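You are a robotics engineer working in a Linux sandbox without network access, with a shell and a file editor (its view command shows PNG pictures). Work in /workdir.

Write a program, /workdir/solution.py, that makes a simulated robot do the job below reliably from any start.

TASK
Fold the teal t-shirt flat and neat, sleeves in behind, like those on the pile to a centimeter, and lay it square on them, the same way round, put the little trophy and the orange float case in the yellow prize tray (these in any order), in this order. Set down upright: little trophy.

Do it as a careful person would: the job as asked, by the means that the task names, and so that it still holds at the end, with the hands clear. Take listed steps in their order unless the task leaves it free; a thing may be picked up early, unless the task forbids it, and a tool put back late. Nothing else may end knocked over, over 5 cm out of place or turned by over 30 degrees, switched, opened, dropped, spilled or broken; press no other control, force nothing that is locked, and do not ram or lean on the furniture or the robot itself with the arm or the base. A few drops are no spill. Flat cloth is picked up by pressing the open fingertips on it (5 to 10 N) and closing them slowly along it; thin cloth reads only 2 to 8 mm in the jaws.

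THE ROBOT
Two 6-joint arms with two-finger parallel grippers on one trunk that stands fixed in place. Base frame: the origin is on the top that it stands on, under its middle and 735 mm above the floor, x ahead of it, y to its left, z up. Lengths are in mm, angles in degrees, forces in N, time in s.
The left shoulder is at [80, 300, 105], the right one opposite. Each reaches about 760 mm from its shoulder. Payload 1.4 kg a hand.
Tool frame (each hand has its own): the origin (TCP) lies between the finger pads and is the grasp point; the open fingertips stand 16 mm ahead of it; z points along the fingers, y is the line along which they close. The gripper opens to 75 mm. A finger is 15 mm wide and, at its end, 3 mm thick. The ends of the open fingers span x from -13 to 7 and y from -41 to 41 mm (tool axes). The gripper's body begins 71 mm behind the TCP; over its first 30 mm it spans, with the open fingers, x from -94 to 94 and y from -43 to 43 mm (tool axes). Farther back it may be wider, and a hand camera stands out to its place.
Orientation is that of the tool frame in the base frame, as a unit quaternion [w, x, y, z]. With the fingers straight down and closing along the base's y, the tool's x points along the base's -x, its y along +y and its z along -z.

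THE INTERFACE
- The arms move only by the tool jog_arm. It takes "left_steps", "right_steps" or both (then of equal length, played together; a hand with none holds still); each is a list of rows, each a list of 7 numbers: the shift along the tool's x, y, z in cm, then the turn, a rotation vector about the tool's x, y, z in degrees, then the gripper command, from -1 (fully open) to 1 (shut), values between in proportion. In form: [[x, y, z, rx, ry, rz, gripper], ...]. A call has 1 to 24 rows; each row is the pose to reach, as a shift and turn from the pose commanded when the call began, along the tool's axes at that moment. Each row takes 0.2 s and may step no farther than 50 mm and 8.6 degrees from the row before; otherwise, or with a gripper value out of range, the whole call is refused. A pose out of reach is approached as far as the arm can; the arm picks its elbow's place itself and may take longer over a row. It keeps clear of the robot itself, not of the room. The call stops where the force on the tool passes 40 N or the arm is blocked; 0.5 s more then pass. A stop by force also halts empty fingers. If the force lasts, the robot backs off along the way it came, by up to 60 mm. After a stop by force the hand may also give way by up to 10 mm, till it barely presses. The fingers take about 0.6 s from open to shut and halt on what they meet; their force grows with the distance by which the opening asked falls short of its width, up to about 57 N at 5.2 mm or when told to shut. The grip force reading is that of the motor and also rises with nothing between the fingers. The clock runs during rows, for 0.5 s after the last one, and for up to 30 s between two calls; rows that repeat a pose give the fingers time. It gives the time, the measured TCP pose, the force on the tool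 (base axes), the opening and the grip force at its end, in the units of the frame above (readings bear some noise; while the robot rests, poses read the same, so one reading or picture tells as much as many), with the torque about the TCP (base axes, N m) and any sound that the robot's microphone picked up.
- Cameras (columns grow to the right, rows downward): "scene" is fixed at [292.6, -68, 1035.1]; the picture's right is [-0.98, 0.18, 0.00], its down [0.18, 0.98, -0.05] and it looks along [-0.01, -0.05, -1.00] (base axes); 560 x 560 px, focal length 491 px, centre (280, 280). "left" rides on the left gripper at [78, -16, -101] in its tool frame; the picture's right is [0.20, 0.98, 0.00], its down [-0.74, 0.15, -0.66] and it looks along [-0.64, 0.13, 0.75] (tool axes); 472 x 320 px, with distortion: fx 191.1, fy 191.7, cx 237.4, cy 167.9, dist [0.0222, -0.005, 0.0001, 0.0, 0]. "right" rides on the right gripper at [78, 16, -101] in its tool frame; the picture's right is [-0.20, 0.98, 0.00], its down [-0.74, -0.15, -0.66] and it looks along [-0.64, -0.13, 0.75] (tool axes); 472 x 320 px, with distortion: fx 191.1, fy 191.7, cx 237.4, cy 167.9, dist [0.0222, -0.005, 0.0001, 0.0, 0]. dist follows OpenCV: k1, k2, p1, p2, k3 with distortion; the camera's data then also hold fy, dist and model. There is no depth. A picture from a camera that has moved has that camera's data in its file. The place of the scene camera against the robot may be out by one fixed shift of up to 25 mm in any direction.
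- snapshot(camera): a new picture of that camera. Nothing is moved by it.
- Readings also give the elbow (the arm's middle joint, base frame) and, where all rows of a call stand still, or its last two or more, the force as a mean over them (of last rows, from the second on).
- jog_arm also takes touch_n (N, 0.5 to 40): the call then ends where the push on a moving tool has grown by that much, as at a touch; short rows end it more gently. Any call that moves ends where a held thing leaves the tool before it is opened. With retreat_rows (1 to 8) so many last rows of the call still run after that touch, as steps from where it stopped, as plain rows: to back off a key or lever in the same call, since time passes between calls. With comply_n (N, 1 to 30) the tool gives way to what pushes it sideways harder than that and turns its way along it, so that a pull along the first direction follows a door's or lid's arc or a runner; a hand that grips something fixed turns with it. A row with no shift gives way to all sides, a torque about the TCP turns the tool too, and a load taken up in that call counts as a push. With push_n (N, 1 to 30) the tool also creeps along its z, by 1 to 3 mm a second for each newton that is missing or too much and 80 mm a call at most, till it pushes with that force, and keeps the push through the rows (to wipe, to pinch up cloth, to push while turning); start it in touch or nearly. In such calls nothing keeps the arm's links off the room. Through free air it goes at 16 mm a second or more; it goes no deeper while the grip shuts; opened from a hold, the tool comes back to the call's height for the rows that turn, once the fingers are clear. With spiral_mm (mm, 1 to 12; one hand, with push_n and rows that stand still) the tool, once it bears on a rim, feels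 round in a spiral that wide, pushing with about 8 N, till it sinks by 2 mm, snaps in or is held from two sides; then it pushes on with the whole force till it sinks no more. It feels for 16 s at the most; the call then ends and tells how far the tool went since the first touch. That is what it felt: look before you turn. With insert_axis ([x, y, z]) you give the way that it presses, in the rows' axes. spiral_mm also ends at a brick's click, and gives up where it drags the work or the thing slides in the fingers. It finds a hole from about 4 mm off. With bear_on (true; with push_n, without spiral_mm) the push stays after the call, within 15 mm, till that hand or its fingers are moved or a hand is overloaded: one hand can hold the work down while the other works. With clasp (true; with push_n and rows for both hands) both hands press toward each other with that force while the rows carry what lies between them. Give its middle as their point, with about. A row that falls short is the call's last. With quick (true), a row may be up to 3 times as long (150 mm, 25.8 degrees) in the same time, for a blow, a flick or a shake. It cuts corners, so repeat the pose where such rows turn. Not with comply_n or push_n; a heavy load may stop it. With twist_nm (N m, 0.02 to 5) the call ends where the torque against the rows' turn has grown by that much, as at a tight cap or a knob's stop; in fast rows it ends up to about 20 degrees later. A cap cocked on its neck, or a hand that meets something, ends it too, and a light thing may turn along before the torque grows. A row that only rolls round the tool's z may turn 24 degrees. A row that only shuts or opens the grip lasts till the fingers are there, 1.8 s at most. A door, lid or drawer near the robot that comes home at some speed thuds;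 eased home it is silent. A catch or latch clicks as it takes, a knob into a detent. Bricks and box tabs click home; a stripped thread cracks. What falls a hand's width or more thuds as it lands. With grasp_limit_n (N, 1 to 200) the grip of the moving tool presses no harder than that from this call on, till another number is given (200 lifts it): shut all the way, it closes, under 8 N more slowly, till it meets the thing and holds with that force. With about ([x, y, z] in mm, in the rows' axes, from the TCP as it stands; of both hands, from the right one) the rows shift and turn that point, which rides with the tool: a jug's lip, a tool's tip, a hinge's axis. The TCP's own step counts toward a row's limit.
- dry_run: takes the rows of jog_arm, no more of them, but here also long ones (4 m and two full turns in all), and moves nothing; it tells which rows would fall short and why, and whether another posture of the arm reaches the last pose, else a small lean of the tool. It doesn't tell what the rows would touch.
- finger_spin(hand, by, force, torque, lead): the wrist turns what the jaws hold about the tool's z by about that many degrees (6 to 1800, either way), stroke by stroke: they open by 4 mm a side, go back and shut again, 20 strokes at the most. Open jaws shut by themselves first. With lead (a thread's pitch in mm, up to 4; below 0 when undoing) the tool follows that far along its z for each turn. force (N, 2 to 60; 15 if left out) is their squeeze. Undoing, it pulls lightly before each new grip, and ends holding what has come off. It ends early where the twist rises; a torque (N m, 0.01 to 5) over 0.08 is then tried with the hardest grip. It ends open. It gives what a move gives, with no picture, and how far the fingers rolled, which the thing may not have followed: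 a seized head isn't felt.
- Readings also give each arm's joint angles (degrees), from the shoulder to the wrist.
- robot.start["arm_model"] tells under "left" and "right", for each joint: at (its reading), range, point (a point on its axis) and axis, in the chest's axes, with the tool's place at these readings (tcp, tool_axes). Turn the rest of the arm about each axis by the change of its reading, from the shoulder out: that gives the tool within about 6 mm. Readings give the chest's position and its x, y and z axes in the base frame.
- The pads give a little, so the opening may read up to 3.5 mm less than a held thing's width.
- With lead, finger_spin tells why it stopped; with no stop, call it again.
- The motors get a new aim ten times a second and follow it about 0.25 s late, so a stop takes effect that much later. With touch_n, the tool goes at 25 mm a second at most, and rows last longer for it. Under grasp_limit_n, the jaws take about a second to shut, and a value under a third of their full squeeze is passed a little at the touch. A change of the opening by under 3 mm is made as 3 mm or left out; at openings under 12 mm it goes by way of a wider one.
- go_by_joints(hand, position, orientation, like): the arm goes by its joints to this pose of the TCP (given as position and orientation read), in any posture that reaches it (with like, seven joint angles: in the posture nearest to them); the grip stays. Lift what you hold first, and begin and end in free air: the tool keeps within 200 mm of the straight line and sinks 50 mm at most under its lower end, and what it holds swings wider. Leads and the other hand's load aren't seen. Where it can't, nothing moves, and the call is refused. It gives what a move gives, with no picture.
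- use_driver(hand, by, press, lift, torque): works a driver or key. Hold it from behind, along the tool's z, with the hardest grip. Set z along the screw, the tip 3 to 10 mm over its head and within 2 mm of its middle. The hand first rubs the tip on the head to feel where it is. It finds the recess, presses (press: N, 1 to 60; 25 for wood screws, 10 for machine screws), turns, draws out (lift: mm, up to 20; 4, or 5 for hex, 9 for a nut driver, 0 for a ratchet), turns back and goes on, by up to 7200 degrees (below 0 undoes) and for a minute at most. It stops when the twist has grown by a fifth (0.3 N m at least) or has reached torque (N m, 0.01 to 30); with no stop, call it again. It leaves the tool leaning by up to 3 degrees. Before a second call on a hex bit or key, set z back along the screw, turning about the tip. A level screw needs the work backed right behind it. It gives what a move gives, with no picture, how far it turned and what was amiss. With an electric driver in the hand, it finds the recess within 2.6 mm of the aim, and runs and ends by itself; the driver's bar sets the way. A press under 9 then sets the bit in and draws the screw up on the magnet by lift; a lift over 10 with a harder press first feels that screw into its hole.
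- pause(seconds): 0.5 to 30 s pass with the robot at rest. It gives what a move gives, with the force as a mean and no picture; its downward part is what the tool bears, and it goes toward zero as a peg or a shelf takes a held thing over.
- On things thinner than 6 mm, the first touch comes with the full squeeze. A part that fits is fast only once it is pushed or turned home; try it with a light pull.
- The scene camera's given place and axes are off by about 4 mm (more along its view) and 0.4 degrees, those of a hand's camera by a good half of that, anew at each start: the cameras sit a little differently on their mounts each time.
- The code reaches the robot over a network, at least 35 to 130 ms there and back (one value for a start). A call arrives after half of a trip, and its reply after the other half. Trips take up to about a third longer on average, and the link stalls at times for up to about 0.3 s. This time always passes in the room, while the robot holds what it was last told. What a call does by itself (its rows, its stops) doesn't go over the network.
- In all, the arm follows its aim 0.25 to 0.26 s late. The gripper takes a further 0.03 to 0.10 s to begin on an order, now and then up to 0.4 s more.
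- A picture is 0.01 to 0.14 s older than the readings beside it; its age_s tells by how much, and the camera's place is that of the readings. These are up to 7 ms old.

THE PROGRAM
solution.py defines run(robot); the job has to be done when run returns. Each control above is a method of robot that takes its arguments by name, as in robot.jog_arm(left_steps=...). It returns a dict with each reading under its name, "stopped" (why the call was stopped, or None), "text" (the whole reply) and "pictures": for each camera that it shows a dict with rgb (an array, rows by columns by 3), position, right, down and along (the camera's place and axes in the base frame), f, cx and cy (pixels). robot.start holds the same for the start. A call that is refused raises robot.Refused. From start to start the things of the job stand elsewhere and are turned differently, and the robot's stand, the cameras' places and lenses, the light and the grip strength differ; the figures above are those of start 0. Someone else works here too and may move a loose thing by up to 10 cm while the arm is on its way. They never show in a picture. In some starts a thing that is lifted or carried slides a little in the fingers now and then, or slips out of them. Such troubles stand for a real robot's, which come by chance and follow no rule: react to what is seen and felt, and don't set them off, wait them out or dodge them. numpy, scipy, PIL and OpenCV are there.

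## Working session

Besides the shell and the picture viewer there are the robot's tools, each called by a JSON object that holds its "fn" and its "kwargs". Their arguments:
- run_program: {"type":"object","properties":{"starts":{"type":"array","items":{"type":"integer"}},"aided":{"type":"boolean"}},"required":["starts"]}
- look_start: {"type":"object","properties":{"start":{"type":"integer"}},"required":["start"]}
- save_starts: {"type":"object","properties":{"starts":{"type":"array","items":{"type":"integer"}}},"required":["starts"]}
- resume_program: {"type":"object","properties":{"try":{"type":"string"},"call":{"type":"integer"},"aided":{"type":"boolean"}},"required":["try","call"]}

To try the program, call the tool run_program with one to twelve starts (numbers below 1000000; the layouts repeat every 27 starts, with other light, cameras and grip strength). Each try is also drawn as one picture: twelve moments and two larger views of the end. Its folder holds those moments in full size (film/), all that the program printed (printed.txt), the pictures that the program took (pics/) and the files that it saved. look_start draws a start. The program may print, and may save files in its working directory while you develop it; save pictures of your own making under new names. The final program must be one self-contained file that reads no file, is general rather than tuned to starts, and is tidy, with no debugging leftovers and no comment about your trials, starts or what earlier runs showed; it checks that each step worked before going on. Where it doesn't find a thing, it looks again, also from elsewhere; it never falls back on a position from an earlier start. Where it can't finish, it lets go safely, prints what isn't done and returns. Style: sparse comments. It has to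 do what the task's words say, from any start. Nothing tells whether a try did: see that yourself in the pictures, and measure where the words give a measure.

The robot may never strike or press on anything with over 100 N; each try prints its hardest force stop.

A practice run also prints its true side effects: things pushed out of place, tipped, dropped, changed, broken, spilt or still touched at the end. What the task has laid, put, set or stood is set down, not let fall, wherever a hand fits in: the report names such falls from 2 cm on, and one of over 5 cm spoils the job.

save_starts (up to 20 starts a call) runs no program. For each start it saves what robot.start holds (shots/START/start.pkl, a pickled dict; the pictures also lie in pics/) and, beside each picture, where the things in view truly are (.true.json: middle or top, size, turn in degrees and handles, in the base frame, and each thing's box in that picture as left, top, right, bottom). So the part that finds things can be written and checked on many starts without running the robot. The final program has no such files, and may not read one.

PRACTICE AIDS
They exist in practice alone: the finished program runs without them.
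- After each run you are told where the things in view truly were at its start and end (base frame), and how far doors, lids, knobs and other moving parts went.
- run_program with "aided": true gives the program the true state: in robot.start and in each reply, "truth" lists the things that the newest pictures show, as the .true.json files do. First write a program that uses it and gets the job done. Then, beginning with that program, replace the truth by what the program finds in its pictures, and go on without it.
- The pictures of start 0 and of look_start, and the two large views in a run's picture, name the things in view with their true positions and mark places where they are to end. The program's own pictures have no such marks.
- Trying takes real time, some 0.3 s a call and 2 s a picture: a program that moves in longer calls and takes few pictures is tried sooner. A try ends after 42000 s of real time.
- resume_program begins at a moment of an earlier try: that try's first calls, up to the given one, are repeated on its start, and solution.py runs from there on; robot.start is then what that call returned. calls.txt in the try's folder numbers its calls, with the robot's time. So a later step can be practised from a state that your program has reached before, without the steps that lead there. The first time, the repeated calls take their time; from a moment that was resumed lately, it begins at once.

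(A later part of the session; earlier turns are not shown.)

{"fn": "run_program", "kwargs": {"starts": [28,29,30,31,32,35,36,37,39,40,42,44], "aided": true}}

```text
start 28: the program ran to its end; ended at 307 s after 286 calls; force stops 0; side effects: none; picture: runs/054_start28/film.png
truly, at the start (base frame, mm): teal t-shirt middle [424.0, -116.0, 2.0], its own corners (two of the hem, then the upper outer ends) [[654.0, 52.0, 2.0], [657.0, -281.0, 2.0], [311.0, -369.0, 3.0], [307.0, 135.0, 3.0]], the middle of its top edge [221.0, -117.0, 2.0], 100% lying open; little trophy middle [446.0, -376.0, 26.0], turned 111.0 degrees; derby tray top [287.0, -437.0, 4.0], turned 79.0 degrees; orange float case middle [530.0, -442.0, 11.0], turned -148.0 degrees; folded teal t-shirt middle [444.0, 287.0, 31.0], turned 84.0 degrees; folded teal t-shirt middle [445.0, 289.0, 10.0], turned 82.0 degrees; sinker tin middle [352.0, 455.0, 8.0], turned 90.0 degrees; spoon case middle [442.0, 457.0, 8.0], turned 82.0 degrees; jig case middle [532.0, 460.0, 8.0], turned 96.0 degrees; yellow prize tray middle [287.0, -437.0, 14.0], turned 79.0 degrees; flat box left back ear middle [355.0, 541.0, 2.0], turned to 0.0 degrees (shut 90.0, open 0.0); flat box left side middle [449.0, 541.0, 2.0], turned to 0.0 degrees (shut 90.0, open 0.0); flat box left front ear middle [545.0, 541.0, 2.0], turned to -0.0 degrees (shut 90.0, open 0.0); flat box back wall middle [354.0, 655.0, 2.0], turned to -0.0 degrees (shut 90.0, open 0.0); flat box middle [449.0, 655.0, 2.0], turned 90.0 degrees; flat box front wall middle [543.0, 655.0, 2.0], turned to -0.0 degrees (shut 90.0, open 0.0)
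truly, at the end (base frame, mm): teal t-shirt middle [457.0, 283.0, 54.0], its own corners (two of the hem, then the upper outer ends) [[381.0, 272.0, 51.0], [386.0, 313.0, 51.0], [414.0, 230.0, 51.0], [428.0, 326.0, 56.0]], the middle of its top edge [342.0, 300.0, 43.0], 28% lying open; little trophy middle [325.0, -447.0, 30.0], turned 80.0 degrees; derby tray top [287.0, -437.0, 4.0], turned 79.0 degrees; orange float case middle [264.0, -435.0, 15.0], turned 170.0 degrees; yellow prize tray middle [287.0, -437.0, 14.0], turned 79.0 degrees; sinker tin middle [352.0, 455.0, 8.0], turned 90.0 degrees; spoon case middle [442.0, 457.0, 8.0], turned 82.0 degrees; flat box left side middle [449.0, 541.0, 2.0], turned to 0.0 degrees (shut 90.0, open 0.0); folded teal t-shirt middle [444.0, 287.0, 31.0], turned 84.0 degrees; flat box middle [449.0, 655.0, 2.0], turned 90.0 degrees; folded teal t-shirt middle [445.0, 289.0, 10.0], turned 82.0 degrees; jig case middle [532.0, 460.0, 8.0], turned 96.0 degrees; flat box left front ear middle [545.0, 541.0, 2.0], turned to -0.0 degrees (shut 90.0, open 0.0)
truly, parts that move: flat box left back ear turns from 90 (shut) to 0 (open) degrees: 0 at the start, 0 to 0 on the way, 0 at the end; flat box left side turns from 90 (shut) to 0 (open) degrees: 0 at the start, 0 to 0 on the way, 0 at the end; flat box left front ear turns from 90 (shut) to 0 (open) degrees: -0 at the start, -0 to -0 on the way, -0 at the end; flat box back wall turns from 90 (shut) to 0 (open) degrees: -0 at the start, -0 to -0 on the way, -0 at the end; flat box front wall turns from 90 (shut) to 0 (open) degrees: -0 at the start, -0 to -0 on the way, -0 at the end; flat box left lid wing turns from 90 (shut) to 0 (open) degrees: 0 at the start, 0 to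 0 on the way, 0 at the end; flat box lid turns from 90 (shut) to 0 (open) degrees: -0 at the start, -0 to -0 on the way, -0 at the end; flat box right back ear turns from 90 (shut) to 0 (open) degrees: 0 at the start, 0 to 0 on the way, 0 at the end

start 29: the program ran to its end; ended at 336 s after 324 calls; force stops 0; side effects: none; picture: runs/054_start29/film.png
truly, at the start (base frame, mm): teal t-shirt middle [380.0, -17.0, 2.0], its own corners (two of the hem, then the upper outer ends) [[616.0, 144.0, 2.0], [607.0, -189.0, 2.0], [258.0, -266.0, 3.0], [272.0, 238.0, 3.0]], the middle of its top edge [177.0, -12.0, 2.0], 100% lying open; little trophy middle [511.0, -269.0, 26.0], turned -44.0 degrees; derby tray top [361.0, -326.0, 4.0], turned 91.0 degrees; orange float case middle [493.0, -370.0, 11.0], turned -48.0 degrees; yellow prize tray middle [361.0, -326.0, 14.0], turned 91.0 degrees; folded teal t-shirt middle [340.0, 391.0, 31.0], turned 106.0 degrees; folded teal t-shirt middle [341.0, 382.0, 10.0], turned 103.0 degrees; spoon case middle [392.0, 557.0, 8.0], turned 82.0 degrees; jig case middle [482.0, 560.0, 8.0], turned 96.0 degrees; flat box left side middle [399.0, 641.0, 2.0], turned to 0.0 degrees (shut 90.0, open 0.0); flat box left front ear middle [495.0, 641.0, 2.0], turned to -0.0 degrees (shut 90.0, open 0.0)
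truly, at the end (base frame, mm): teal t-shirt middle [357.0, 386.0, 55.0], its own corners (two of the hem, then the upper outer ends) [[289.0, 351.0, 51.0], [278.0, 381.0, 52.0], [366.0, 368.0, 53.0], [313.0, 418.0, 56.0]], the middle of its top edge [247.0, 358.0, 43.0], 27% lying open; little trophy middle [331.0, -328.0, 30.0], turned -89.0 degrees; derby tray top [361.0, -326.0, 4.0], turned 91.0 degrees; orange float case middle [384.0, -326.0, 15.0], turned 0.0 degrees; sinker tin middle [302.0, 555.0, 8.0], turned 90.0 degrees; folded teal t-shirt middle [340.0, 391.0, 31.0], turned 106.0 degrees; flat box left lid wing middle [213.0, 651.0, 2.0], turned to 0.0 degrees (shut 90.0, open 0.0); folded teal t-shirt middle [341.0, 382.0, 10.0], turned 103.0 degrees; flat box left back ear middle [305.0, 641.0, 2.0], turned to 0.0 degrees (shut 90.0, open 0.0); spoon case middle [392.0, 557.0, 8.0], turned 82.0 degrees; yellow prize tray middle [361.0, -326.0, 14.0], turned 91.0 degrees; flat box left side middle [399.0, 641.0, 2.0], turned to 0.0 degrees (shut 90.0, open 0.0); flat box lid middle [215.0, 755.0, 2.0], turned to -0.0 degrees (shut 90.0, open 0.0); flat box back wall middle [304.0, 755.0, 2.0], turned to -0.0 degrees (shut 90.0, open 0.0); jig case middle [482.0, 560.0, 8.0], turned 96.0 degrees; flat box middle [399.0, 755.0, 2.0], turned 90.0 degrees
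truly, parts that move: flat box left side turns from 90 (shut) to 0 (open) degrees: 0 at the start, 0 to 0 on the way, 0 at the end; flat box left front ear turns from 90 (shut) to 0 (open) degrees: -0 at the start, -0 to -0 on the way, -0 at the end; flat box left lid wing turns from 90 (shut) to 0 (open) degrees: 0 at the start, 0 to 0 on the way, 0 at the end; flat box lid turns from 90 (shut) to 0 (open) degrees: -0 at the start, -0 to -0 on the way, -0 at the end; flat box lid flap turns from 90 (shut) to 0 (open) degrees: 0 at the start, 0 to 0 on the way, 0 at the end; flat box back wall turns from 90 (shut) to 0 (open) degrees: -0 at the start, -0 to -0 on the way, -0 at the end; flat box right lid wing turns from 90 (shut) to 0 (open) degrees: 0 at the start, 0 to 0 on the way, 0 at the end; flat box left back ear turns from 90 (shut) to 0 (open) degrees: 0 at the start, 0 to 0 on the way, 0 at the end

start 30: the program ran to its end; ended at 317 s after 303 calls; force stops 0; side effects: none; picture: runs/054_start30/film.png
truly, at the start (base frame, mm): teal t-shirt middle [356.0, -110.0, 2.0], its own corners (two of the hem, then the upper outer ends) [[587.0, 57.0, 2.0], [587.0, -276.0, 2.0], [241.0, -362.0, 3.0], [241.0, 142.0, 3.0]], the middle of its top edge [153.0, -110.0, 2.0], 100% lying open; little trophy middle [447.0, -472.0, 26.0], turned -104.0 degrees; derby tray top [283.0, -436.0, 4.0], turned 79.0 degrees; orange float case middle [411.0, -371.0, 11.0], turned 102.0 degrees; folded teal t-shirt middle [328.0, 306.0, 31.0], turned 96.0 degrees; folded teal t-shirt middle [328.0, 299.0, 10.0], turned 94.0 degrees; spoon case middle [392.0, 457.0, 8.0], turned 82.0 degrees; jig case middle [482.0, 460.0, 8.0], turned 96.0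 degrees; sinker tin middle [302.0, 455.0, 8.0], turned 90.0 degrees; yellow prize tray middle [283.0, -436.0, 14.0], turned 79.0 degrees; flat box left side middle [399.0, 541.0, 2.0], turned to 0.0 degrees (shut 90.0, open 0.0); flat box left back ear middle [305.0, 541.0, 2.0], turned to 0.0 degrees (shut 90.0, open 0.0); flat box left front ear middle [495.0, 541.0, 2.0], turned to -0.0 degrees (shut 90.0, open 0.0); flat box middle [399.0, 655.0, 2.0], turned 90.0 degrees; flat box front wall middle [493.0, 655.0, 2.0], turned to -0.0 degrees (shut 90.0, open 0.0); flat box wall top middle [519.0, 655.0, 2.0], turned to -0.0 degrees (shut 90.0, open 0.0)
truly, at the end (base frame, mm): teal t-shirt middle [340.0, 296.0, 55.0], its own corners (two of the hem, then the upper outer ends) [[266.0, 240.0, 48.0], [259.0, 305.0, 53.0], [345.0, 273.0, 47.0], [298.0, 349.0, 57.0]], the middle of its top edge [224.0, 297.0, 45.0], 27% lying open; little trophy middle [319.0, -440.0, 30.0], turned -11.0 degrees; derby tray top [283.0, -436.0, 4.0], turned 79.0 degrees; orange float case middle [257.0, -429.0, 15.0], turned 169.0 degrees; flat box left lid wing middle [213.0, 551.0, 2.0], turned to 0.0 degrees (shut 90.0, open 0.0); yellow prize tray middle [283.0, -436.0, 14.0], turned 79.0 degrees; sinker tin middle [302.0, 455.0, 8.0], turned 90.0 degrees; flat box left back ear middle [305.0, 541.0, 2.0], turned to 0.0 degrees (shut 90.0, open 0.0); flat box lid middle [215.0, 655.0, 2.0], turned to -0.0 degrees (shut 90.0, open 0.0); folded teal t-shirt middle [328.0, 306.0, 31.0], turned 96.0 degrees; spoon case middle [392.0, 457.0, 8.0], turned 82.0 degrees; flat box back wall middle [304.0, 655.0, 2.0], turned to -0.0 degrees (shut 90.0, open 0.0); flat box left side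 middle [399.0, 541.0, 2.0], turned to 0.0 degrees (shut 90.0, open 0.0); folded teal t-shirt middle [328.0, 299.0, 10.0], turned 94.0 degrees; flat box middle [399.0, 655.0, 2.0], turned 90.0 degrees; jig case middle [482.0, 460.0, 8.0], turned 96.0 degrees
truly, parts that move: flat box left side turns from 90 (shut) to 0 (open) degrees: 0 at the start, 0 to 0 on the way, 0 at the end; flat box left back ear turns from 90 (shut) to 0 (open) degrees: 0 at the start, 0 to 0 on the way, 0 at the end; flat box left front ear turns from 90 (shut) to 0 (open) degrees: -0 at the start, -0 to -0 on the way, -0 at the end; flat box front wall turns from 90 (shut) to 0 (open) degrees: -0 at the start, -0 to -0 on the way, -0 at the end; flat box wall top turns from 90 (shut) to 0 (open) degrees: -0 at the start, -0 to -0 on the way, -0 at the end; flat box left lid wing turns from 90 (shut) to 0 (open) degrees: 0 at the start, 0 to 0 on the way, 0 at the end; flat box lid turns from 90 (shut) to 0 (open) degrees: -0 at the start, -0 to -0 on the way, -0 at the end; flat box lid flap turns from 90 (shut) to 0 (open) degrees: 0 at the start, 0 to 0 on the way, 0 at the end

start 31: the program ran to its end; ended at 326 s after 299 calls; force stops 0; side effects: none; picture: runs/054_start31/film.png
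truly, at the start (base frame, mm): teal t-shirt middle [385.0, -16.0, 2.0], its own corners (two of the hem, then the upper outer ends) [[613.0, 155.0, 2.0], [620.0, -178.0, 2.0], [277.0, -270.0, 5.0], [265.0, 234.0, 3.0]], the middle of its top edge [182.0, -20.0, 2.0], 100% lying open; little trophy middle [447.0, -241.0, 26.0], turned 66.0 degrees; derby tray top [326.0, -326.0, 4.0], turned 91.0 degrees; orange float case middle [494.0, -390.0, 11.0], turned 125.0 degrees; folded teal t-shirt middle [464.0, 398.0, 31.0], turned 94.0 degrees; folded teal t-shirt middle [463.0, 393.0, 10.0], turned 91.0 degrees; yellow prize tray middle [326.0, -326.0, 14.0], turned 91.0 degrees; sinker tin middle [352.0, 555.0, 8.0], turned 90.0 degrees; spoon case middle [442.0, 557.0, 8.0], turned 82.0 degrees; jig case middle [532.0, 560.0, 8.0], turned 96.0 degrees; flat box left side middle [449.0, 641.0, 2.0], turned to 0.0 degrees (shut 90.0, open 0.0); flat box left front ear middle [545.0, 641.0, 2.0], turned to -0.0 degrees (shut 90.0, open 0.0)
truly, at the end (base frame, mm): teal t-shirt middle [481.0, 400.0, 56.0], its own corners (two of the hem, then the upper outer ends) [[401.0, 379.0, 56.0], [407.0, 421.0, 60.0], [442.0, 353.0, 57.0], [482.0, 428.0, 50.0]], the middle of its top edge [375.0, 389.0, 43.0], 27% lying open; little trophy middle [366.0, -325.0, 30.0], turned 91.0 degrees; derby tray top [326.0, -326.0, 4.0], turned 91.0 degrees; orange float case middle [309.0, -328.0, 15.0], turned -179.0 degrees; yellow prize tray middle [326.0, -326.0, 14.0], turned 91.0 degrees; spoon case middle [442.0, 557.0, 8.0], turned 82.0 degrees; folded teal t-shirt middle [464.0, 399.0, 31.0], turned 94.0 degrees; folded teal t-shirt middle [463.0, 393.0, 10.0], turned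 91.0 degrees; flat box left side middle [449.0, 641.0, 2.0], turned to 0.0 degrees (shut 90.0, open 0.0); jig case middle [532.0, 560.0, 8.0], turned 96.0 degrees; flat box middle [449.0, 755.0, 2.0], turned 90.0 degrees
truly, parts that move: flat box left side turns from 90 (shut) to 0 (open) degrees: 0 at the start, 0 to 0 on the way, 0 at the end; flat box left front ear turns from 90 (shut) to 0 (open) degrees: -0 at the start, -0 to -0 on the way, -0 at the end; flat box left lid wing turns from 90 (shut) to 0 (open) degrees: 0 at the start, 0 to 0 on the way, 0 at the end; flat box lid flap turns from 90 (shut) to 0 (open) degrees: 0 at the start, 0 to 0 on the way, 0 at the end; flat box lid turns from 90 (shut) to 0 (open) degrees: -0 at the start, -0 to -0 on the way, -0 at the end; flat box back wall turns from 90 (shut) to 0 (open) degrees: -0 at the start, -0 to -0 on the way, -0 at the end; flat box left back ear turns from 90 (shut) to 0 (open) degrees: 0 at the start, 0 to 0 on the way, 0 at the end; flat box front wall turns from 90 (shut) to 0 (open) degrees: -0 at the start, -0 to -0 on the way, -0 at the end

start 32: the program ran to its end; ended at 304 s after 289 calls; force stops 0; side effects: none; picture: runs/054_start32/film.png
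truly, at the start (base frame, mm): teal t-shirt middle [306.0, -60.0, 2.0], its own corners (two of the hem, then the upper outer ends) [[537.0, 107.0, 2.0], [537.0, -226.0, 2.0], [191.0, -312.0, 3.0], [191.0, 192.0, 3.0]], the middle of its top edge [103.0, -60.0, 2.0], 100% lying open; little trophy middle [477.0, -285.0, 26.0], turned 128.0 degrees; derby tray top [223.0, -402.0, 4.0], turned 106.0 degrees; orange float case middle [490.0, -402.0, 11.0], turned 153.0 degrees; folded teal t-shirt middle [336.0, 343.0, 31.0], turned 83.0 degrees; folded teal t-shirt middle [337.0, 345.0, 10.0], turned 80.0 degrees; jig case middle [432.0, 510.0, 8.0], turned 96.0 degrees; yellow prize tray middle [223.0, -402.0, 14.0], turned 106.0 degrees; spoon case middle [342.0, 507.0, 8.0], turned 82.0 degrees; flat box left side middle [349.0, 591.0, 2.0], turned to 0.0 degrees (shut 90.0, open 0.0); flat box left front ear middle [445.0, 591.0, 2.0], turned to -0.0 degrees (shut 90.0, open 0.0); flat box front wall middle [443.0, 705.0, 2.0], turned to -0.0 degrees (shut 90.0, open 0.0); flat box middle [349.0, 705.0, 2.0], turned 90.0 degrees; flat box wall top middle [469.0, 705.0, 2.0], turned to -0.0 degrees (shut 90.0, open 0.0); flat box inner wall middle [494.0, 705.0, 2.0], turned to 0.0 degrees (shut 90.0, open 0.0)
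truly, at the end (base frame, mm): teal t-shirt middle [346.0, 338.0, 54.0], its own corners (two of the hem, then the upper outer ends) [[266.0, 326.0, 51.0], [276.0, 367.0, 50.0], [314.0, 289.0, 51.0], [315.0, 389.0, 55.0]], the middle of its top edge [231.0, 360.0, 43.0], 28% lying open; little trophy middle [260.0, -390.0, 30.0], turned 106.0 degrees; derby tray top [223.0, -402.0, 4.0], turned 106.0 degrees; orange float case middle [204.0, -406.0, 15.0], turned -165.0 degrees; yellow prize tray middle [223.0, -402.0, 14.0], turned 106.0 degrees; spoon case middle [342.0, 507.0, 8.0], turned 82.0 degrees; folded teal t-shirt middle [336.0, 343.0, 31.0], turned 83.0 degrees; flat box left side middle [349.0, 591.0, 2.0], turned to 0.0 degrees (shut 90.0, open 0.0); folded teal t-shirt middle [337.0, 345.0, 10.0], turned 80.0 degrees; jig case middle [432.0, 510.0, 8.0], turned 96.0 degrees; flat box middle [349.0, 705.0, 2.0], turned 90.0 degrees; flat box left front ear middle [445.0, 591.0, 2.0], turned to -0.0 degrees (shut 90.0, open 0.0); flat box front wall middle [443.0, 705.0, 2.0], turned to -0.0 degrees (shut 90.0, open 0.0); flat box wall top middle [469.0, 705.0, 2.0], turned to -0.0 degrees (shut 90.0, open 0.0); flat box inner wall middle [494.0, 705.0, 2.0], turned to 0.0 degrees (shut 90.0, open 0.0)
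truly, parts that move: flat box left side turns from 90 (shut) to 0 (open) degrees: 0 at the start, 0 to 0 on the way, 0 at the end; flat box left front ear turns from 90 (shut) to 0 (open) degrees: -0 at the start, -0 to -0 on the way, -0 at the end; flat box front wall turns from 90 (shut) to 0 (open) degrees: -0 at the start, -0 to -0 on the way, -0 at the end; flat box wall top turns from 90 (shut) to 0 (open) degrees: -0 at the start, -0 to -0 on the way, -0 at the end; flat box inner wall turns from 90 (shut) to 0 (open) degrees: 0 at the start, 0 to 0 on the way, 0 at the end; flat box left lid wing turns from 90 (shut) to 0 (open) degrees: 0 at the start, 0 to 0 on the way, 0 at the end; flat box left back ear turns from 90 (shut) to 0 (open) degrees: 0 at the start, 0 to 0 on the way, 0 at the end; flat box lid turns from 90 (shut) to 0 (open) degrees: -0 at the start, -0 to -0 on the way, -0 at the end

start 35: the program ran to its end; ended at 311 s after 285 calls; force stops 0; side effects: none; picture: runs/054_start35/film.png
truly, at the start (base frame, mm): teal t-shirt middle [362.0, -67.0, 2.0], its own corners (two of the hem, then the upper outer ends) [[593.0, 100.0, 2.0], [594.0, -233.0, 2.0], [249.0, -319.0, 2.0], [247.0, 185.0, 3.0]], the middle of its top edge [159.0, -67.0, 2.0], 100% lying open; little trophy middle [452.0, -261.0, 26.0], turned 55.0 degrees; derby tray top [329.0, -391.0, 4.0], turned 82.0 degrees; orange float case middle [553.0, -437.0, 11.0], turned -86.0 degrees; folded teal t-shirt middle [432.0, 340.0, 31.0], turned 84.0 degrees; folded teal t-shirt middle [434.0, 342.0, 10.0], turned 82.0 degrees; spoon case middle [392.0, 507.0, 8.0], turned 82.0 degrees; sinker tin middle [302.0, 505.0, 8.0], turned 90.0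 degrees; jig case middle [482.0, 510.0, 8.0], turned 96.0 degrees; yellow prize tray middle [329.0, -391.0, 14.0], turned 82.0 degrees; flat box left side middle [399.0, 591.0, 2.0], turned to 0.0 degrees (shut 90.0, open 0.0); flat box left front ear middle [495.0, 591.0, 2.0], turned to -0.0 degrees (shut 90.0, open 0.0); flat box middle [399.0, 705.0, 2.0], turned 90.0 degrees; flat box front wall middle [493.0, 705.0, 2.0], turned to -0.0 degrees (shut 90.0, open 0.0); flat box wall top middle [519.0, 705.0, 2.0], turned to -0.0 degrees (shut 90.0, open 0.0); flat box inner wall middle [544.0, 705.0, 2.0], turned to 0.0 degrees (shut 90.0, open 0.0)
truly, at the end (base frame, mm): teal t-shirt middle [447.0, 337.0, 54.0], its own corners (two of the hem, then the upper outer ends) [[369.0, 326.0, 50.0], [373.0, 370.0, 51.0], [404.0, 284.0, 51.0], [420.0, 375.0, 57.0]], the middle of its top edge [333.0, 356.0, 43.0], 27% lying open; little trophy middle [366.0, -397.0, 30.0], turned 83.0 degrees; derby tray top [329.0, -391.0, 4.0], turned 82.0 degrees; orange float case middle [323.0, -392.0, 15.0], turned -98.0 degrees; yellow prize tray middle [329.0, -391.0, 14.0], turned 82.0 degrees; spoon case middle [392.0, 507.0, 8.0], turned 82.0 degrees; flat box left side middle [399.0, 591.0, 2.0], turned to 0.0 degrees (shut 90.0, open 0.0); folded teal t-shirt middle [432.0, 340.0, 31.0], turned 84.0 degrees; folded teal t-shirt middle [434.0, 342.0, 10.0], turned 82.0 degrees; jig case middle [482.0, 510.0, 8.0], turned 96.0 degrees; flat box left front ear middle [495.0, 591.0, 2.0], turned to -0.0 degrees (shut 90.0, open 0.0); flat box front wall middle [493.0, 705.0, 2.0], turned to -0.0 degrees (shut 90.0, open 0.0)
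truly, parts that move: flat box left side turns from 90 (shut) to 0 (open) degrees: 0 at the start, 0 to 0 on the way, 0 at the end; flat box left front ear turns from 90 (shut) to 0 (open) degrees: -0 at the start, -0 to -0 on the way, -0 at the end; flat box front wall turns from 90 (shut) to 0 (open) degrees: -0 at the start, -0 to -0 on the way, -0 at the end; flat box wall top turns from 90 (shut) to 0 (open) degrees: -0 at the start, -0 to -0 on the way, -0 at the end; flat box inner wall turns from 90 (shut) to 0 (open) degrees: 0 at the start, 0 to 0 on the way, 0 at the end; flat box left lid wing turns from 90 (shut) to 0 (open) degrees: 0 at the start, 0 to 0 on the way, 0 at the end; flat box left back ear turns from 90 (shut) to 0 (open) degrees: 0 at the start, 0 to 0 on the way, 0 at the end; flat box lid turns from 90 (shut) to 0 (open) degrees: -0 at the start, -0 to -0 on the way, -0 at the end

start 36: the program ran to its end; ended at 331 s after 296 calls; force stops 0; side effects: none; picture: runs/054_start36/film.png
truly, at the start (base frame, mm): teal t-shirt middle [373.0, 33.0, 2.0], its own corners (two of the hem, then the upper outer ends) [[604.0, 200.0, 2.0], [605.0, -133.0, 2.0], [259.0, -220.0, 3.0], [257.0, 285.0, 3.0]], the middle of its top edge [170.0, 32.0, 2.0], 100% lying open; little trophy middle [473.0, -248.0, 26.0], turned 82.0 degrees; derby tray top [273.0, -283.0, 4.0], turned 84.0 degrees; orange float case middle [562.0, -311.0, 11.0], turned 149.0 degrees; folded teal t-shirt middle [442.0, 454.0, 31.0], turned 97.0 degrees; folded teal t-shirt middle [442.0, 446.0, 10.0], turned 95.0 degrees; yellow prize tray middle [273.0, -283.0, 14.0], turned 84.0 degrees; sinker tin middle [352.0, 605.0, 8.0], turned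 90.0 degrees; spoon case middle [442.0, 607.0, 8.0], turned 82.0 degrees; jig case middle [532.0, 610.0, 8.0], turned 96.0 degrees; flat box left side middle [449.0, 691.0, 2.0], turned to 0.0 degrees (shut 90.0, open 0.0); flat box left front ear middle [545.0, 691.0, 2.0], turned to -0.0 degrees (shut 90.0, open 0.0)
truly, at the end (base frame, mm): teal t-shirt middle [465.0, 445.0, 56.0], its own corners (two of the hem, then the upper outer ends) [[378.0, 409.0, 52.0], [392.0, 422.0, 51.0], [435.0, 401.0, 62.0], [509.0, 437.0, 50.0]], the middle of its top edge [359.0, 432.0, 43.0], 27% lying open; little trophy middle [307.0, -288.0, 30.0], turned 84.0 degrees; derby tray top [273.0, -283.0, 4.0], turned 84.0 degrees; orange float case middle [247.0, -282.0, 15.0], turned 158.0 degrees; yellow prize tray middle [273.0, -283.0, 14.0], turned 84.0 degrees; folded teal t-shirt middle [442.0, 454.0, 31.0], turned 98.0 degrees; folded teal t-shirt middle [442.0, 446.0, 10.0], turned 95.0 degrees; spoon case middle [442.0, 607.0, 8.0], turned 82.0 degrees; flat box left side middle [449.0, 691.0, 2.0], turned to 0.0 degrees (shut 90.0, open 0.0); jig case middle [532.0, 610.0, 8.0], turned 96.0 degrees
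truly, parts that move: flat box left side turns from 90 (shut) to 0 (open) degrees: 0 at the start, 0 to 0 on the way, 0 at the end; flat box left front ear turns from 90 (shut) to 0 (open) degrees: -0 at the start, -0 to -0 on the way, -0 at the end; flat box left lid wing turns from 90 (shut) to 0 (open) degrees: 0 at the start, 0 to 0 on the way, 0 at the end; flat box left back ear turns from 90 (shut) to 0 (open) degrees: 0 at the start, 0 to 0 on the way, 0 at the end; flat box lid turns from 90 (shut) to 0 (open) degrees: -0 at the start, -0 to -0 on the way, -0 at the end; flat box back wall turns from 90 (shut) to 0 (open) degrees: -0 at the start, -0 to -0 on the way, -0 at the end; flat box lid flap turns from 90 (shut) to 0 (open) degrees: 0 at the start, 0 to 0 on the way, 0 at the end; flat box front wall turns from 90 (shut) to 0 (open) degrees: -0 at the start, -0 to -0 on the way, -0 at the end
Not done, the t-shirt: it was not seen to lie square on the pile

start 37: the program ran to its end; ended at 298 s after 285 calls; force stops 0; side effects: none; picture: runs/054_start37/film.png
truly, at the start (base frame, mm): teal t-shirt middle [347.0, -18.0, 2.0], its own corners (two of the hem, then the upper outer ends) [[576.0, 152.0, 2.0], [581.0, -181.0, 2.0], [236.0, -272.0, 3.0], [229.0, 233.0, 3.0]], the middle of its top edge [144.0, -21.0, 2.0], 100% lying open; little trophy middle [541.0, -260.0, 26.0], turned 75.0 degrees; derby tray top [319.0, -345.0, 4.0], turned 103.0 degrees; orange float case middle [484.0, -341.0, 11.0], turned -83.0 degrees; folded teal t-shirt middle [346.0, 392.0, 31.0], turned 97.0 degrees; folded teal t-shirt middle [346.0, 385.0, 10.0], turned 94.0 degrees; yellow prize tray middle [319.0, -345.0, 14.0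], turned 103.0 degrees; spoon case middle [392.0, 557.0, 8.0], turned 82.0 degrees; jig case middle [482.0, 560.0, 8.0], turned 96.0 degrees; flat box left side middle [399.0, 641.0, 2.0], turned to 0.0 degrees (shut 90.0, open 0.0); flat box left front ear middle [495.0, 641.0, 2.0], turned to -0.0 degrees (shut 90.0, open 0.0)
truly, at the end (base frame, mm): teal t-shirt middle [362.0, 387.0, 54.0], its own corners (two of the hem, then the upper outer ends) [[292.0, 344.0, 50.0], [282.0, 400.0, 52.0], [381.0, 372.0, 47.0], [322.0, 421.0, 55.0]], the middle of its top edge [245.0, 388.0, 43.0], 27% lying open; little trophy middle [286.0, -351.0, 30.0], turned 102.0 degrees; derby tray top [319.0, -345.0, 4.0], turned 103.0 degrees; orange float case middle [341.0, -340.0, 15.0], turned 14.0 degrees; sinker tin middle [302.0, 555.0, 8.0], turned 90.0 degrees; folded teal t-shirt middle [346.0, 393.0, 31.0], turned 97.0 degrees; folded teal t-shirt middle [346.0, 385.0, 10.0], turned 94.0 degrees; yellow prize tray middle [319.0, -345.0, 14.0], turned 103.0 degrees; flat box left back ear middle [305.0, 641.0, 2.0], turned to 0.0 degrees (shut 90.0, open 0.0); spoon case middle [392.0, 557.0, 8.0], turned 82.0 degrees; flat box left side middle [399.0, 641.0, 2.0], turned to 0.0 degrees (shut 90.0, open 0.0); flat box back wall middle [304.0, 755.0, 2.0], turned to -0.0 degrees (shut 90.0, open 0.0); jig case middle [482.0, 560.0, 8.0], turned 96.0 degrees; flat box middle [399.0, 755.0, 2.0], turned 90.0 degrees; flat box left front ear middle [495.0, 641.0, 2.0], turned to -0.0 degrees (shut 90.0, open 0.0)
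truly, parts that move: flat box left side turns from 90 (shut) to 0 (open) degrees: 0 at the start, 0 to 0 on the way, 0 at the end; flat box left front ear turns from 90 (shut) to 0 (open) degrees: -0 at the start, -0 to -0 on the way, -0 at the end; flat box lid turns from 90 (shut) to 0 (open) degrees: -0 at the start, -0 to -0 on the way, -0 at the end; flat box lid flap turns from 90 (shut) to 0 (open) degrees: 0 at the start, 0 to 0 on the way, 0 at the end; flat box right lid wing turns from 90 (shut) to 0 (open) degrees: 0 at the start, 0 to 0 on the way, 0 at the end; flat box left back ear turns from 90 (shut) to 0 (open) degrees: 0 at the start, 0 to 0 on the way, 0 at the end; flat box back wall turns from 90 (shut) to 0 (open) degrees: -0 at the start, -0 to -0 on the way, -0 at the end; flat box left lid wing turns from 90 (shut) to 0 (open) degrees: 0 at the start, 0 to 0 on the way, 0 at the end

start 39: the program ran to its end; ended at 351 s after 318 calls; force stops 0; side effects: none; picture: runs/054_start39/film.png
truly, at the start (base frame, mm): teal t-shirt middle [344.0, -117.0, 2.0], its own corners (two of the hem, then the upper outer ends) [[572.0, 54.0, 2.0], [579.0, -279.0, 2.0], [234.0, -372.0, 3.0], [224.0, 133.0, 3.0]], the middle of its top edge [141.0, -121.0, 2.0], 100% lying open; little trophy middle [511.0, -324.0, 26.0], turned -59.0 degrees; derby tray top [312.0, -472.0, 4.0], turned 95.0 degrees; orange float case middle [525.0, -456.0, 11.0], turned 95.0 degrees; folded teal t-shirt middle [352.0, 287.0, 31.0], turned 96.0 degrees; folded teal t-shirt middle [352.0, 280.0, 10.0], turned 94.0 degrees; spoon case middle [392.0, 457.0, 8.0], turned 82.0 degrees; sinker tin middle [302.0, 455.0, 8.0], turned 90.0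 degrees; jig case middle [482.0, 460.0, 8.0], turned 96.0 degrees; yellow prize tray middle [312.0, -472.0, 14.0], turned 95.0 degrees; flat box left side middle [399.0, 541.0, 2.0], turned to 0.0 degrees (shut 90.0, open 0.0); flat box left back ear middle [305.0, 541.0, 2.0], turned to 0.0 degrees (shut 90.0, open 0.0); flat box left front ear middle [495.0, 541.0, 2.0], turned to -0.0 degrees (shut 90.0, open 0.0); flat box left lid wing middle [213.0, 551.0, 2.0], turned to 0.0 degrees (shut 90.0, open 0.0); flat box middle [399.0, 655.0, 2.0], turned 90.0 degrees; flat box front wall middle [493.0, 655.0, 2.0], turned to -0.0 degrees (shut 90.0, open 0.0)
truly, at the end (base frame, mm): teal t-shirt middle [369.0, 284.0, 55.0], its own corners (two of the hem, then the upper outer ends) [[298.0, 244.0, 52.0], [298.0, 287.0, 52.0], [349.0, 233.0, 50.0], [314.0, 317.0, 58.0]], the middle of its top edge [255.0, 273.0, 49.0], 28% lying open; little trophy middle [352.0, -470.0, 30.0], turned 5.0 degrees; derby tray top [312.0, -472.0, 4.0], turned 95.0 degrees; orange float case middle [308.0, -474.0, 15.0], turned 95.0 degrees; flat box left lid wing middle [213.0, 551.0, 2.0], turned to 0.0 degrees (shut 90.0, open 0.0); sinker tin middle [302.0, 455.0, 8.0], turned 90.0 degrees; yellow prize tray middle [312.0, -472.0, 14.0], turned 95.0 degrees; flat box left back ear middle [305.0, 541.0, 2.0], turned to 0.0 degrees (shut 90.0, open 0.0); flat box lid middle [215.0, 655.0, 2.0], turned to -0.0 degrees (shut 90.0, open 0.0); spoon case middle [392.0, 457.0, 8.0], turned 82.0 degrees; flat box left side middle [399.0, 541.0, 2.0], turned to 0.0 degrees (shut 90.0, open 0.0); folded teal t-shirt middle [352.0, 280.0, 10.0], turned 94.0 degrees; flat box middle [399.0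, 655.0, 2.0], turned 90.0 degrees; jig case middle [482.0, 460.0, 8.0], turned 96.0 degrees; flat box left front ear middle [495.0, 541.0, 2.0], turned to -0.0 degrees (shut 90.0, open 0.0); flat box front wall middle [493.0, 655.0, 2.0], turned to -0.0 degrees (shut 90.0, open 0.0)
truly, parts that move: flat box left side turns from 90 (shut) to 0 (open) degrees: 0 at the start, 0 to 0 on the way, 0 at the end; flat box left back ear turns from 90 (shut) to 0 (open) degrees: 0 at the start, 0 to 0 on the way, 0 at the end; flat box left front ear turns from 90 (shut) to 0 (open) degrees: -0 at the start, -0 to -0 on the way, -0 at the end; flat box left lid wing turns from 90 (shut) to 0 (open) degrees: 0 at the start, 0 to 0 on the way, 0 at the end; flat box front wall turns from 90 (shut) to 0 (open) degrees: -0 at the start, -0 to -0 on the way, -0 at the end; flat box lid turns from 90 (shut) to 0 (open) degrees: -0 at the start, -0 to -0 on the way, -0 at the end; flat box back wall turns from 90 (shut) to 0 (open) degrees: -0 at the start, -0 to -0 on the way, -0 at the end; flat box right lid wing turns from 90 (shut) to 0 (open) degrees: 0 at the start, 0 to 0 on the way, 0 at the end

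start 40: the program ran to its end; ended at 326 s after 286 calls; force stops 0; side effects: none; picture: runs/054_start40/film.png
truly, at the start (base frame, mm): teal t-shirt middle [353.0, -114.0, 2.0], its own corners (two of the hem, then the upper outer ends) [[583.0, 54.0, 2.0], [586.0, -278.0, 2.0], [240.0, -367.0, 3.0], [236.0, 137.0, 3.0]], the middle of its top edge [150.0, -116.0, 2.0], 100% lying open; little trophy middle [445.0, -415.0, 26.0], turned 154.0 degrees; derby tray top [265.0, -459.0, 4.0], turned 89.0 degrees; orange float case middle [520.0, -470.0, 11.0], turned -55.0 degrees; folded teal t-shirt middle [383.0, 281.0, 31.0], turned 84.0 degrees; folded teal t-shirt middle [385.0, 283.0, 10.0], turned 82.0 degrees; sinker tin middle [352.0, 455.0, 8.0], turned 90.0 degrees; spoon case middle [442.0, 457.0, 8.0], turned 82.0 degrees; yellow prize tray middle [265.0, -459.0, 14.0], turned 89.0 degrees; jig case middle [532.0, 460.0, 8.0], turned 96.0 degrees; flat box left back ear middle [355.0, 541.0, 2.0], turned to 0.0 degrees (shut 90.0, open 0.0); flat box left side middle [449.0, 541.0, 2.0], turned to 0.0 degrees (shut 90.0, open 0.0); flat box left front ear middle [545.0, 541.0, 2.0], turned to -0.0 degrees (shut 90.0, open 0.0); flat box back wall middle [354.0, 655.0, 2.0], turned to -0.0 degrees (shut 90.0, open 0.0); flat box middle [449.0, 655.0, 2.0], turned 90.0 degrees; flat box lid middle [265.0, 655.0, 2.0], turned to -0.0 degrees (shut 90.0, open 0.0)
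truly, at the end (base frame, mm): teal t-shirt middle [391.0, 274.0, 54.0], its own corners (two of the hem, then the upper outer ends) [[313.0, 265.0, 51.0], [328.0, 305.0, 56.0], [359.0, 228.0, 50.0], [364.0, 317.0, 54.0]], the middle of its top edge [280.0, 313.0, 43.0], 27% lying open; little trophy middle [233.0, -454.0, 30.0], turned -178.0 degrees; derby tray top [265.0, -459.0, 4.0], turned 89.0 degrees; orange float case middle [288.0, -460.0, 15.0], turned -1.0 degrees; yellow prize tray middle [265.0, -459.0, 14.0], turned 89.0 degrees; flat box left lid wing middle [263.0, 551.0, 2.0], turned to 0.0 degrees (shut 90.0, open 0.0); sinker tin middle [352.0, 455.0, 8.0], turned 90.0 degrees; flat box left back ear middle [355.0, 541.0, 2.0], turned to 0.0 degrees (shut 90.0, open 0.0); flat box lid middle [265.0, 655.0, 2.0], turned to -0.0 degrees (shut 90.0, open 0.0); flat box back wall middle [354.0, 655.0, 2.0], turned to -0.0 degrees (shut 90.0, open 0.0); spoon case middle [442.0, 457.0, 8.0], turned 82.0 degrees; folded teal t-shirt middle [383.0, 281.0, 31.0], turned 84.0 degrees; flat box left side middle [449.0, 541.0, 2.0], turned to 0.0 degrees (shut 90.0, open 0.0); folded teal t-shirt middle [385.0, 283.0, 10.0], turned 82.0 degrees; flat box middle [449.0, 655.0, 2.0], turned 90.0 degrees; jig case middle [532.0, 460.0, 8.0], turned 96.0 degrees
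truly, parts that move: flat box left back ear turns from 90 (shut) to 0 (open) degrees: 0 at the start, 0 to 0 on the way, 0 at the end; flat box left side turns from 90 (shut) to 0 (open) degrees: 0 at the start, 0 to 0 on the way, 0 at the end; flat box left front ear turns from 90 (shut) to 0 (open) degrees: -0 at the start, -0 to -0 on the way, -0 at the end; flat box back wall turns from 90 (shut) to 0 (open) degrees: -0 at the start, -0 to -0 on the way, -0 at the end; flat box lid turns from 90 (shut) to 0 (open) degrees: -0 at the start, -0 to -0 on the way, -0 at the end; flat box left lid wing turns from 90 (shut) to 0 (open) degrees: 0 at the start, 0 to 0 on the way, 0 at the end; flat box lid flap turns from 90 (shut) to 0 (open) degrees: 0 at the start, 0 to 0 on the way, 0 at the end; flat box right lid wing turns from 90 (shut) to 0 (open) degrees: 0 at the start, 0 to 0 on the way, 0 at the end

start 42: the program ran to its end; ended at 260 s after 246 calls; force stops 0; side effects: none; picture: runs/054_start42/film.png
truly, at the start (base frame, mm): teal t-shirt middle [314.0, -121.0, 2.0], its own corners (two of the hem, then the upper outer ends) [[545.0, 46.0, 2.0], [546.0, -287.0, 2.0], [200.0, -373.0, 4.0], [199.0, 131.0, 3.0]], the middle of its top edge [111.0, -121.0, 2.0], 100% lying open; little trophy middle [478.0, -362.0, 26.0], turned 72.0 degrees; derby tray top [196.0, -431.0, 4.0], turned 87.0 degrees; orange float case middle [377.0, -485.0, 11.0], turned -107.0 degrees; folded teal t-shirt middle [396.0, 266.0, 31.0], turned 106.0 degrees; folded teal t-shirt middle [397.0, 258.0, 10.0], turned 104.0 degrees; jig case middle [432.0, 460.0, 8.0], turned 96.0 degrees; spoon case middle [342.0, 457.0, 8.0], turned 82.0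 degrees; yellow prize tray middle [196.0, -431.0, 14.0], turned 87.0 degrees; flat box left side middle [349.0, 541.0, 2.0], turned to 0.0 degrees (shut 90.0, open 0.0); flat box left front ear middle [445.0, 541.0, 2.0], turned to -0.0 degrees (shut 90.0, open 0.0); flat box front wall middle [443.0, 655.0, 2.0], turned to -0.0 degrees (shut 90.0, open 0.0); flat box middle [349.0, 655.0, 2.0], turned 90.0 degrees; flat box wall top middle [469.0, 655.0, 2.0], turned to -0.0 degrees (shut 90.0, open 0.0); flat box inner wall middle [494.0, 655.0, 2.0], turned to 0.0 degrees (shut 90.0, open 0.0)
truly, at the end (base frame, mm): teal t-shirt middle [414.0, 273.0, 55.0], its own corners (two of the hem, then the upper outer ends) [[347.0, 232.0, 52.0], [355.0, 243.0, 54.0], [420.0, 237.0, 51.0], [356.0, 298.0, 59.0]], the middle of its top edge [303.0, 236.0, 43.0], 28% lying open; little trophy middle [478.0, -362.0, 26.0], turned 72.0 degrees; derby tray top [196.0, -431.0, 4.0], turned 87.0 degrees; orange float case middle [232.0, -434.0, 15.0], turned -93.0 degrees; yellow prize tray middle [196.0, -431.0, 14.0], turned 87.0 degrees; spoon case middle [342.0, 457.0, 8.0], turned 82.0 degrees; flat box left side middle [349.0, 541.0, 2.0], turned to 0.0 degrees (shut 90.0, open 0.0); flat box middle [349.0, 655.0, 2.0], turned 90.0 degrees; jig case middle [432.0, 460.0, 8.0], turned 96.0 degrees; flat box left front ear middle [445.0, 541.0, 2.0], turned to -0.0 degrees (shut 90.0, open 0.0); folded teal t-shirt middle [396.0, 266.0, 31.0], turned 106.0 degrees; folded teal t-shirt middle [397.0, 258.0, 10.0], turned 104.0 degrees; flat box front wall middle [443.0, 655.0, 2.0], turned to -0.0 degrees (shut 90.0, open 0.0); flat box wall top middle [469.0, 655.0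, 2.0], turned to -0.0 degrees (shut 90.0, open 0.0); flat box inner wall middle [494.0, 655.0, 2.0], turned to 0.0 degrees (shut 90.0, open 0.0); flat box right front ear middle [445.0, 769.0, 2.0], turned to -0.0 degrees (shut 90.0, open 0.0)
truly, parts that move: flat box left side turns from 90 (shut) to 0 (open) degrees: 0 at the start, 0 to 0 on the way, 0 at the end; flat box left front ear turns from 90 (shut) to 0 (open) degrees: -0 at the start, -0 to -0 on the way, -0 at the end; flat box front wall turns from 90 (shut) to 0 (open) degrees: -0 at the start, -0 to -0 on the way, -0 at the end; flat box wall top turns from 90 (shut) to 0 (open) degrees: -0 at the start, -0 to -0 on the way, -0 at the end; flat box inner wall turns from 90 (shut) to 0 (open) degrees: 0 at the start, 0 to 0 on the way, 0 at the end; flat box left lid wing turns from 90 (shut) to 0 (open) degrees: 0 at the start, 0 to 0 on the way, 0 at the end; flat box left back ear turns from 90 (shut) to 0 (open) degrees: 0 at the start, 0 to 0 on the way, 0 at the end; flat box lid turns from 90 (shut) to 0 (open) degrees: -0 at the start, -0 to -0 on the way, -0 at the end

start 44: the program ran to its end; ended at 328 s after 298 calls; force stops 0; side effects: none; picture: runs/054_start44/film.png
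truly, at the start (base frame, mm): teal t-shirt middle [293.0, 34.0, 2.0], its own corners (two of the hem, then the upper outer ends) [[524.0, 201.0, 2.0], [524.0, -132.0, 2.0], [178.0, -218.0, 3.0], [178.0, 286.0, 3.0]], the middle of its top edge [90.0, 34.0, 2.0], 100% lying open; little trophy middle [392.0, -277.0, 26.0], turned 141.0 degrees; derby tray top [230.0, -303.0, 4.0], turned 98.0 degrees; orange float case middle [493.0, -213.0, 11.0], turned 75.0 degrees; folded teal t-shirt middle [398.0, 437.0, 31.0], turned 100.0 degrees; folded teal t-shirt middle [399.0, 427.0, 10.0], turned 98.0 degrees; yellow prize tray middle [230.0, -303.0, 14.0], turned 98.0 degrees; jig case middle [432.0, 610.0, 8.0], turned 96.0 degrees; flat box left front ear middle [445.0, 691.0, 2.0], turned to -0.0 degrees (shut 90.0, open 0.0)
truly, at the end (base frame, mm): teal t-shirt middle [420.0, 425.0, 56.0], its own corners (two of the hem, then the upper outer ends) [[329.0, 395.0, 53.0], [338.0, 417.0, 58.0], [387.0, 387.0, 60.0], [443.0, 436.0, 50.0]], the middle of its top edge [315.0, 407.0, 49.0], 27% lying open; little trophy middle [271.0, -295.0, 30.0], turned 99.0 degrees; derby tray top [230.0, -303.0, 4.0], turned 98.0 degrees; orange float case middle [210.0, -303.0, 15.0], turned 39.0 degrees; yellow prize tray middle [230.0, -303.0, 14.0], turned 98.0 degrees; folded teal t-shirt middle [398.0, 437.0, 31.0], turned 100.0 degrees; spoon case middle [342.0, 607.0, 8.0], turned 82.0 degrees; folded teal t-shirt middle [399.0, 427.0, 10.0], turned 98.0 degrees; flat box left side middle [349.0, 691.0, 2.0], turned to 0.0 degrees (shut 90.0, open 0.0); jig case middle [432.0, 610.0, 8.0], turned 96.0 degrees; flat box left front ear middle [445.0, 691.0, 2.0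], turned to -0.0 degrees (shut 90.0, open 0.0); flat box middle [349.0, 805.0, 2.0], turned 90.0 degrees
truly, parts that move: flat box left front ear turns from 90 (shut) to 0 (open) degrees: -0 at the start, -0 to -0 on the way, -0 at the end; flat box left lid wing turns from 90 (shut) to 0 (open) degrees: 0 at the start, 0 to 0 on the way, 0 at the end; flat box left back ear turns from 90 (shut) to 0 (open) degrees: 0 at the start, 0 to 0 on the way, 0 at the end; flat box left side turns from 90 (shut) to 0 (open) degrees: 0 at the start, 0 to 0 on the way, 0 at the end; flat box lid turns from 90 (shut) to 0 (open) degrees: -0 at the start, -0 to -0 on the way, -0 at the end; flat box back wall turns from 90 (shut) to 0 (open) degrees: -0 at the start, -0 to -0 on the way, -0 at the end; flat box lid flap turns from 90 (shut) to 0 (open) degrees: 0 at the start, 0 to 0 on the way, 0 at the end; flat box front wall turns from 90 (shut) to 0 (open) degrees: -0 at the start, -0 to -0 on the way, -0 at the end
Not done, the t-shirt: it was not seen to lie square on the pile
```

```bash
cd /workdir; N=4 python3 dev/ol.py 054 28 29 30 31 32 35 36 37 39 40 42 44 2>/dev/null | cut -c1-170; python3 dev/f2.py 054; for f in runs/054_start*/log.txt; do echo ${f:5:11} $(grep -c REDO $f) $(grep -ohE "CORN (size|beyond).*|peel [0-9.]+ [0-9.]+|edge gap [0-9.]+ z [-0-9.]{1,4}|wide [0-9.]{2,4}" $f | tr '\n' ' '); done
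```

```text
 28 L   90/ 103 R  -93/ -95 W  183 F  113 C -109 len  223 | yawL  -1.6 yawR   0.6 yawF   2.8 | before [  -1. -274.] -0.9 gap 6.2 centre [13. -3.] top 78.0
 29 L   85/  92 R  -99/-102 W  184 F  111 C -111 len  221 | yawL   1.7 yawR   0.0 yawF   2.6 | before [  -7. -272.] -2.6 gap 6.7 centre [15. -9.] top 81.0
 30 L   85/ 106 R  -96/-104 W  181 F  107 C -116 len  223 | yawL   3.1 yawR  -3.9 yawF   1.9 | before [  -5. -269.] 1.7 gap 7.4 centre [ 11. -11.] top 79.0
 31 L  104/ 109 R  -90/ -91 W  194 F  118 C -105 len  223 | yawL   3.6 yawR   0.2 yawF   4.3 | before [   0. -264.] -0.2 gap 8.5 centre [17. -0.] top 82.0
 32 L   94/ 104 R  -95/-102 W  189 F  109 C -119 len  228 | yawL  -6.5 yawR  -2.1 yawF  -0.8 | before [  -3. -270.] -1.8 gap 7.0 centre [11. -4.] top 77.0
 35 L   95/ 102 R  -91/ -93 W  186 F  116 C -110 len  226 | yawL  -0.9 yawR   0.9 yawF   1.5 | before [  -2. -270.] -1.1 gap 6.7 centre [15. -1.] top 79.0
 36 L   92/ 100 R -101/-107 W  193 F  122 C -101 len  223 | yawL   5.4 yawR   3.9 yawF  11.2 | before [ -12. -269.] -1.1 gap 8.0 centre [ 22. -12.] top 86.0
 37 L   93/ 101 R  -95/ -98 W  188 F  111 C -112 len  224 | yawL   2.7 yawR  -2.2 yawF   0.9 | before [  -7. -269.] 0.5 gap 7.4 centre [15. -8.] top 75.0
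 39 L   90/ 101 R  -98/-104 W  188 F  117 C -109 len  227 | yawL   4.4 yawR   3.7 yawF   2.5 | before [  -7. -274.] -2.3 gap 4.8 centre [16. -6.] top 78.0
 40 L   93/  96 R  -95/-105 W  188 F  108 C -119 len  227 | yawL  -4.5 yawR  -4.2 yawF  -3.7 | before [  -4. -273.] -1.5 gap 5.8 centre [ 9. -6.] top 77.0
 42 L   94/ 101 R  -90/ -97 W  183 F  122 C -112 len  234 | yawL   4.7 yawR   4.6 yawF   5.7 | before [  -0. -273.] 1.0 gap 6.5 centre [19.  2.] top 82.0
 44 L   84/ 112 R -111/-113 W  195 F  113 C -100 len  214 | yawL  -1.6 yawR  -1.0 yawF   2.7 | before [  -8. -276.] -1.6 gap 6.5 centre [ 20. -16.] top 82.0
054_start28 s 1 e 32 ov   3 sl  6, -9, 0.1 top 22 | s-1 e 20 ov   3 sl 17,-25, 6.8 top 25 W [174. 178. 179. 174.] pk 33.0
054_start29 s 1 e 37 ov   6 sl  6, -4,-1.7 top 24 | s-1 e 26 ov   4 sl -2,-10, 1.6 top 27 W [175. 175. 171. 165.] pk 32.0
054_start30 s 1 e 36 ov   3 sl  6,-10,-1.3 top 29 | s-1 e 36 ov   6 sl 13,-16, 4.5 top 29 W [174. 175. 174. 161.] pk 32.0
054_start31 s-1 e 41 ov   2 sl 26,-21, 1.8 top 29 | s 1 e 28 ov   0 sl  4, -8,-0.5 top 28 W [184. 176. 173. 158.] pk 35.0
054_start32 s 1 e 34 ov   3 sl 11,-14, 2.0 top 21 | s-1 e 19 ov   4 sl 23,-26, 7.5 top 25 W [175. 177. 179. 173.] pk 30.0
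054_start35 s 1 e 33 ov  -1 sl 10,-12, 1.4 top 27 | s-1 e 23 ov   3 sl 25,-23, 6.1 top 28 W [174. 177. 176. 172.] pk 32.0
054_start36 s-1 e 33 ov   2 sl 11,-12, 0.9 top 19 | s 1 e 21 ov  -8 sl 10,-24, 4.7 top 35 W [185. 169. 164. 160.] pk 44.0
054_start37 s 1 e 33 ov  -4 sl  6,-11, 0.5 top 21 | s-1 e 24 ov   5 sl 19,-24, 6.2 top 26 W [173. 176. 175. 169.] pk 34.0
054_start39 s 1 e 35 ov nan sl  6, -8,-1.6 top 27 | s-1 e 10 ov   2 sl 14,-24, 5.2 top 28 W [177. 176. 176. 177.] pk 35.0
054_start40 s 1 e 30 ov   1 sl  4, -9,-0.0 top 22 | s-1 e 25 ov   2 sl 10,-18, 3.6 top 24 W [172. 175. 175. 174.] pk 34.0
054_start42 s 1 e 34 ov   5 sl  8,-11, 0.6 top 23 | s-1 e 22 ov   5 sl 21,-16, 2.5 top 28 W [175. 175. 167. 161.] pk 35.0
054_start44 s-1 e 34 ov   4 sl 10,-12, 0.5 top 19 | s 1 e 17 ov  -7 sl 26,-27, 3.7 top 38 W [195. 179. 163. 158.] pk 42.0
054_start28 0 CORN size [230.7 180.7] edge gap 6.2 z 0 wide 48.0 peel 0.58 1.0 CORN beyond [-2.3 -3.3 -2.4 -0.3]
054_start29 0 CORN size [226.6 179. ] edge gap 6.7 z 0 wide 52.5 peel 1.0 1.0 CORN beyond [-7.6 2.4 -0.4 -4.9]
054_start30 0 CORN size [230.1 179.9] edge gap 7.4 z 0 wide 57.2 peel 1.0 1.0 CORN beyond [-9.3 2.4 -4.6 2.6]
054_start31 0 CORN size [224. 187.2] edge gap 8.5 z -2.4 wide 58.0 peel 1.0 1.0 CORN beyond [ 5.7 0.6 2.7 -7.4]
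054_start32 0 CORN size [234.6 181.8] edge gap 7.0 z -0.3 wide 48.0 peel 0.92 1.0 CORN beyond [ 0.8 1.4 -2.5 3.8]
054_start35 0 CORN size [229.9 178.8] edge gap 6.7 z -1.2 wide 48.0 peel 1.0 1.0 CORN beyond [ 0.3 -1.8 1.7 -0.3]
054_start36 2 CORN size [217.1 184. ] edge gap 8.0 z 0 wide 58.0 peel 1.0 1.0 CORN beyond [-4.2 11.5 -0.2 -8.1]
054_start37 0 CORN size [230.9 181.3] edge gap 7.4 z 0 wide 49.2 peel 0.96 1.0 CORN beyond [-2.5 3. 0.2 -0.7]
054_start39 0 CORN size [231.2 189.7] edge gap 4.8 z 0 wide 48.0 peel 0.92 1.0 CORN beyond [ 2.2 1.5 4.9 -3.8]
054_start40 0 CORN size [226.9 181.7] edge gap 5.8 z -0.8 wide 48.0 peel 0.96 1.0 CORN beyond [-2. 1.7 -3. 4.7]
054_start42 0 CORN size [231.9 181.3] edge gap 6.5 z 0 wide 55.4 peel 1.0 1.0 CORN beyond [-2.7 -4. 3.8 -4.5]
054_start44 2 CORN size [224.7 186.1] edge gap 6.5 z -0.5 wide 58.0 peel 1.0 1.0 CORN beyond [-4.1 14.8 -2.4 -5.8]
```

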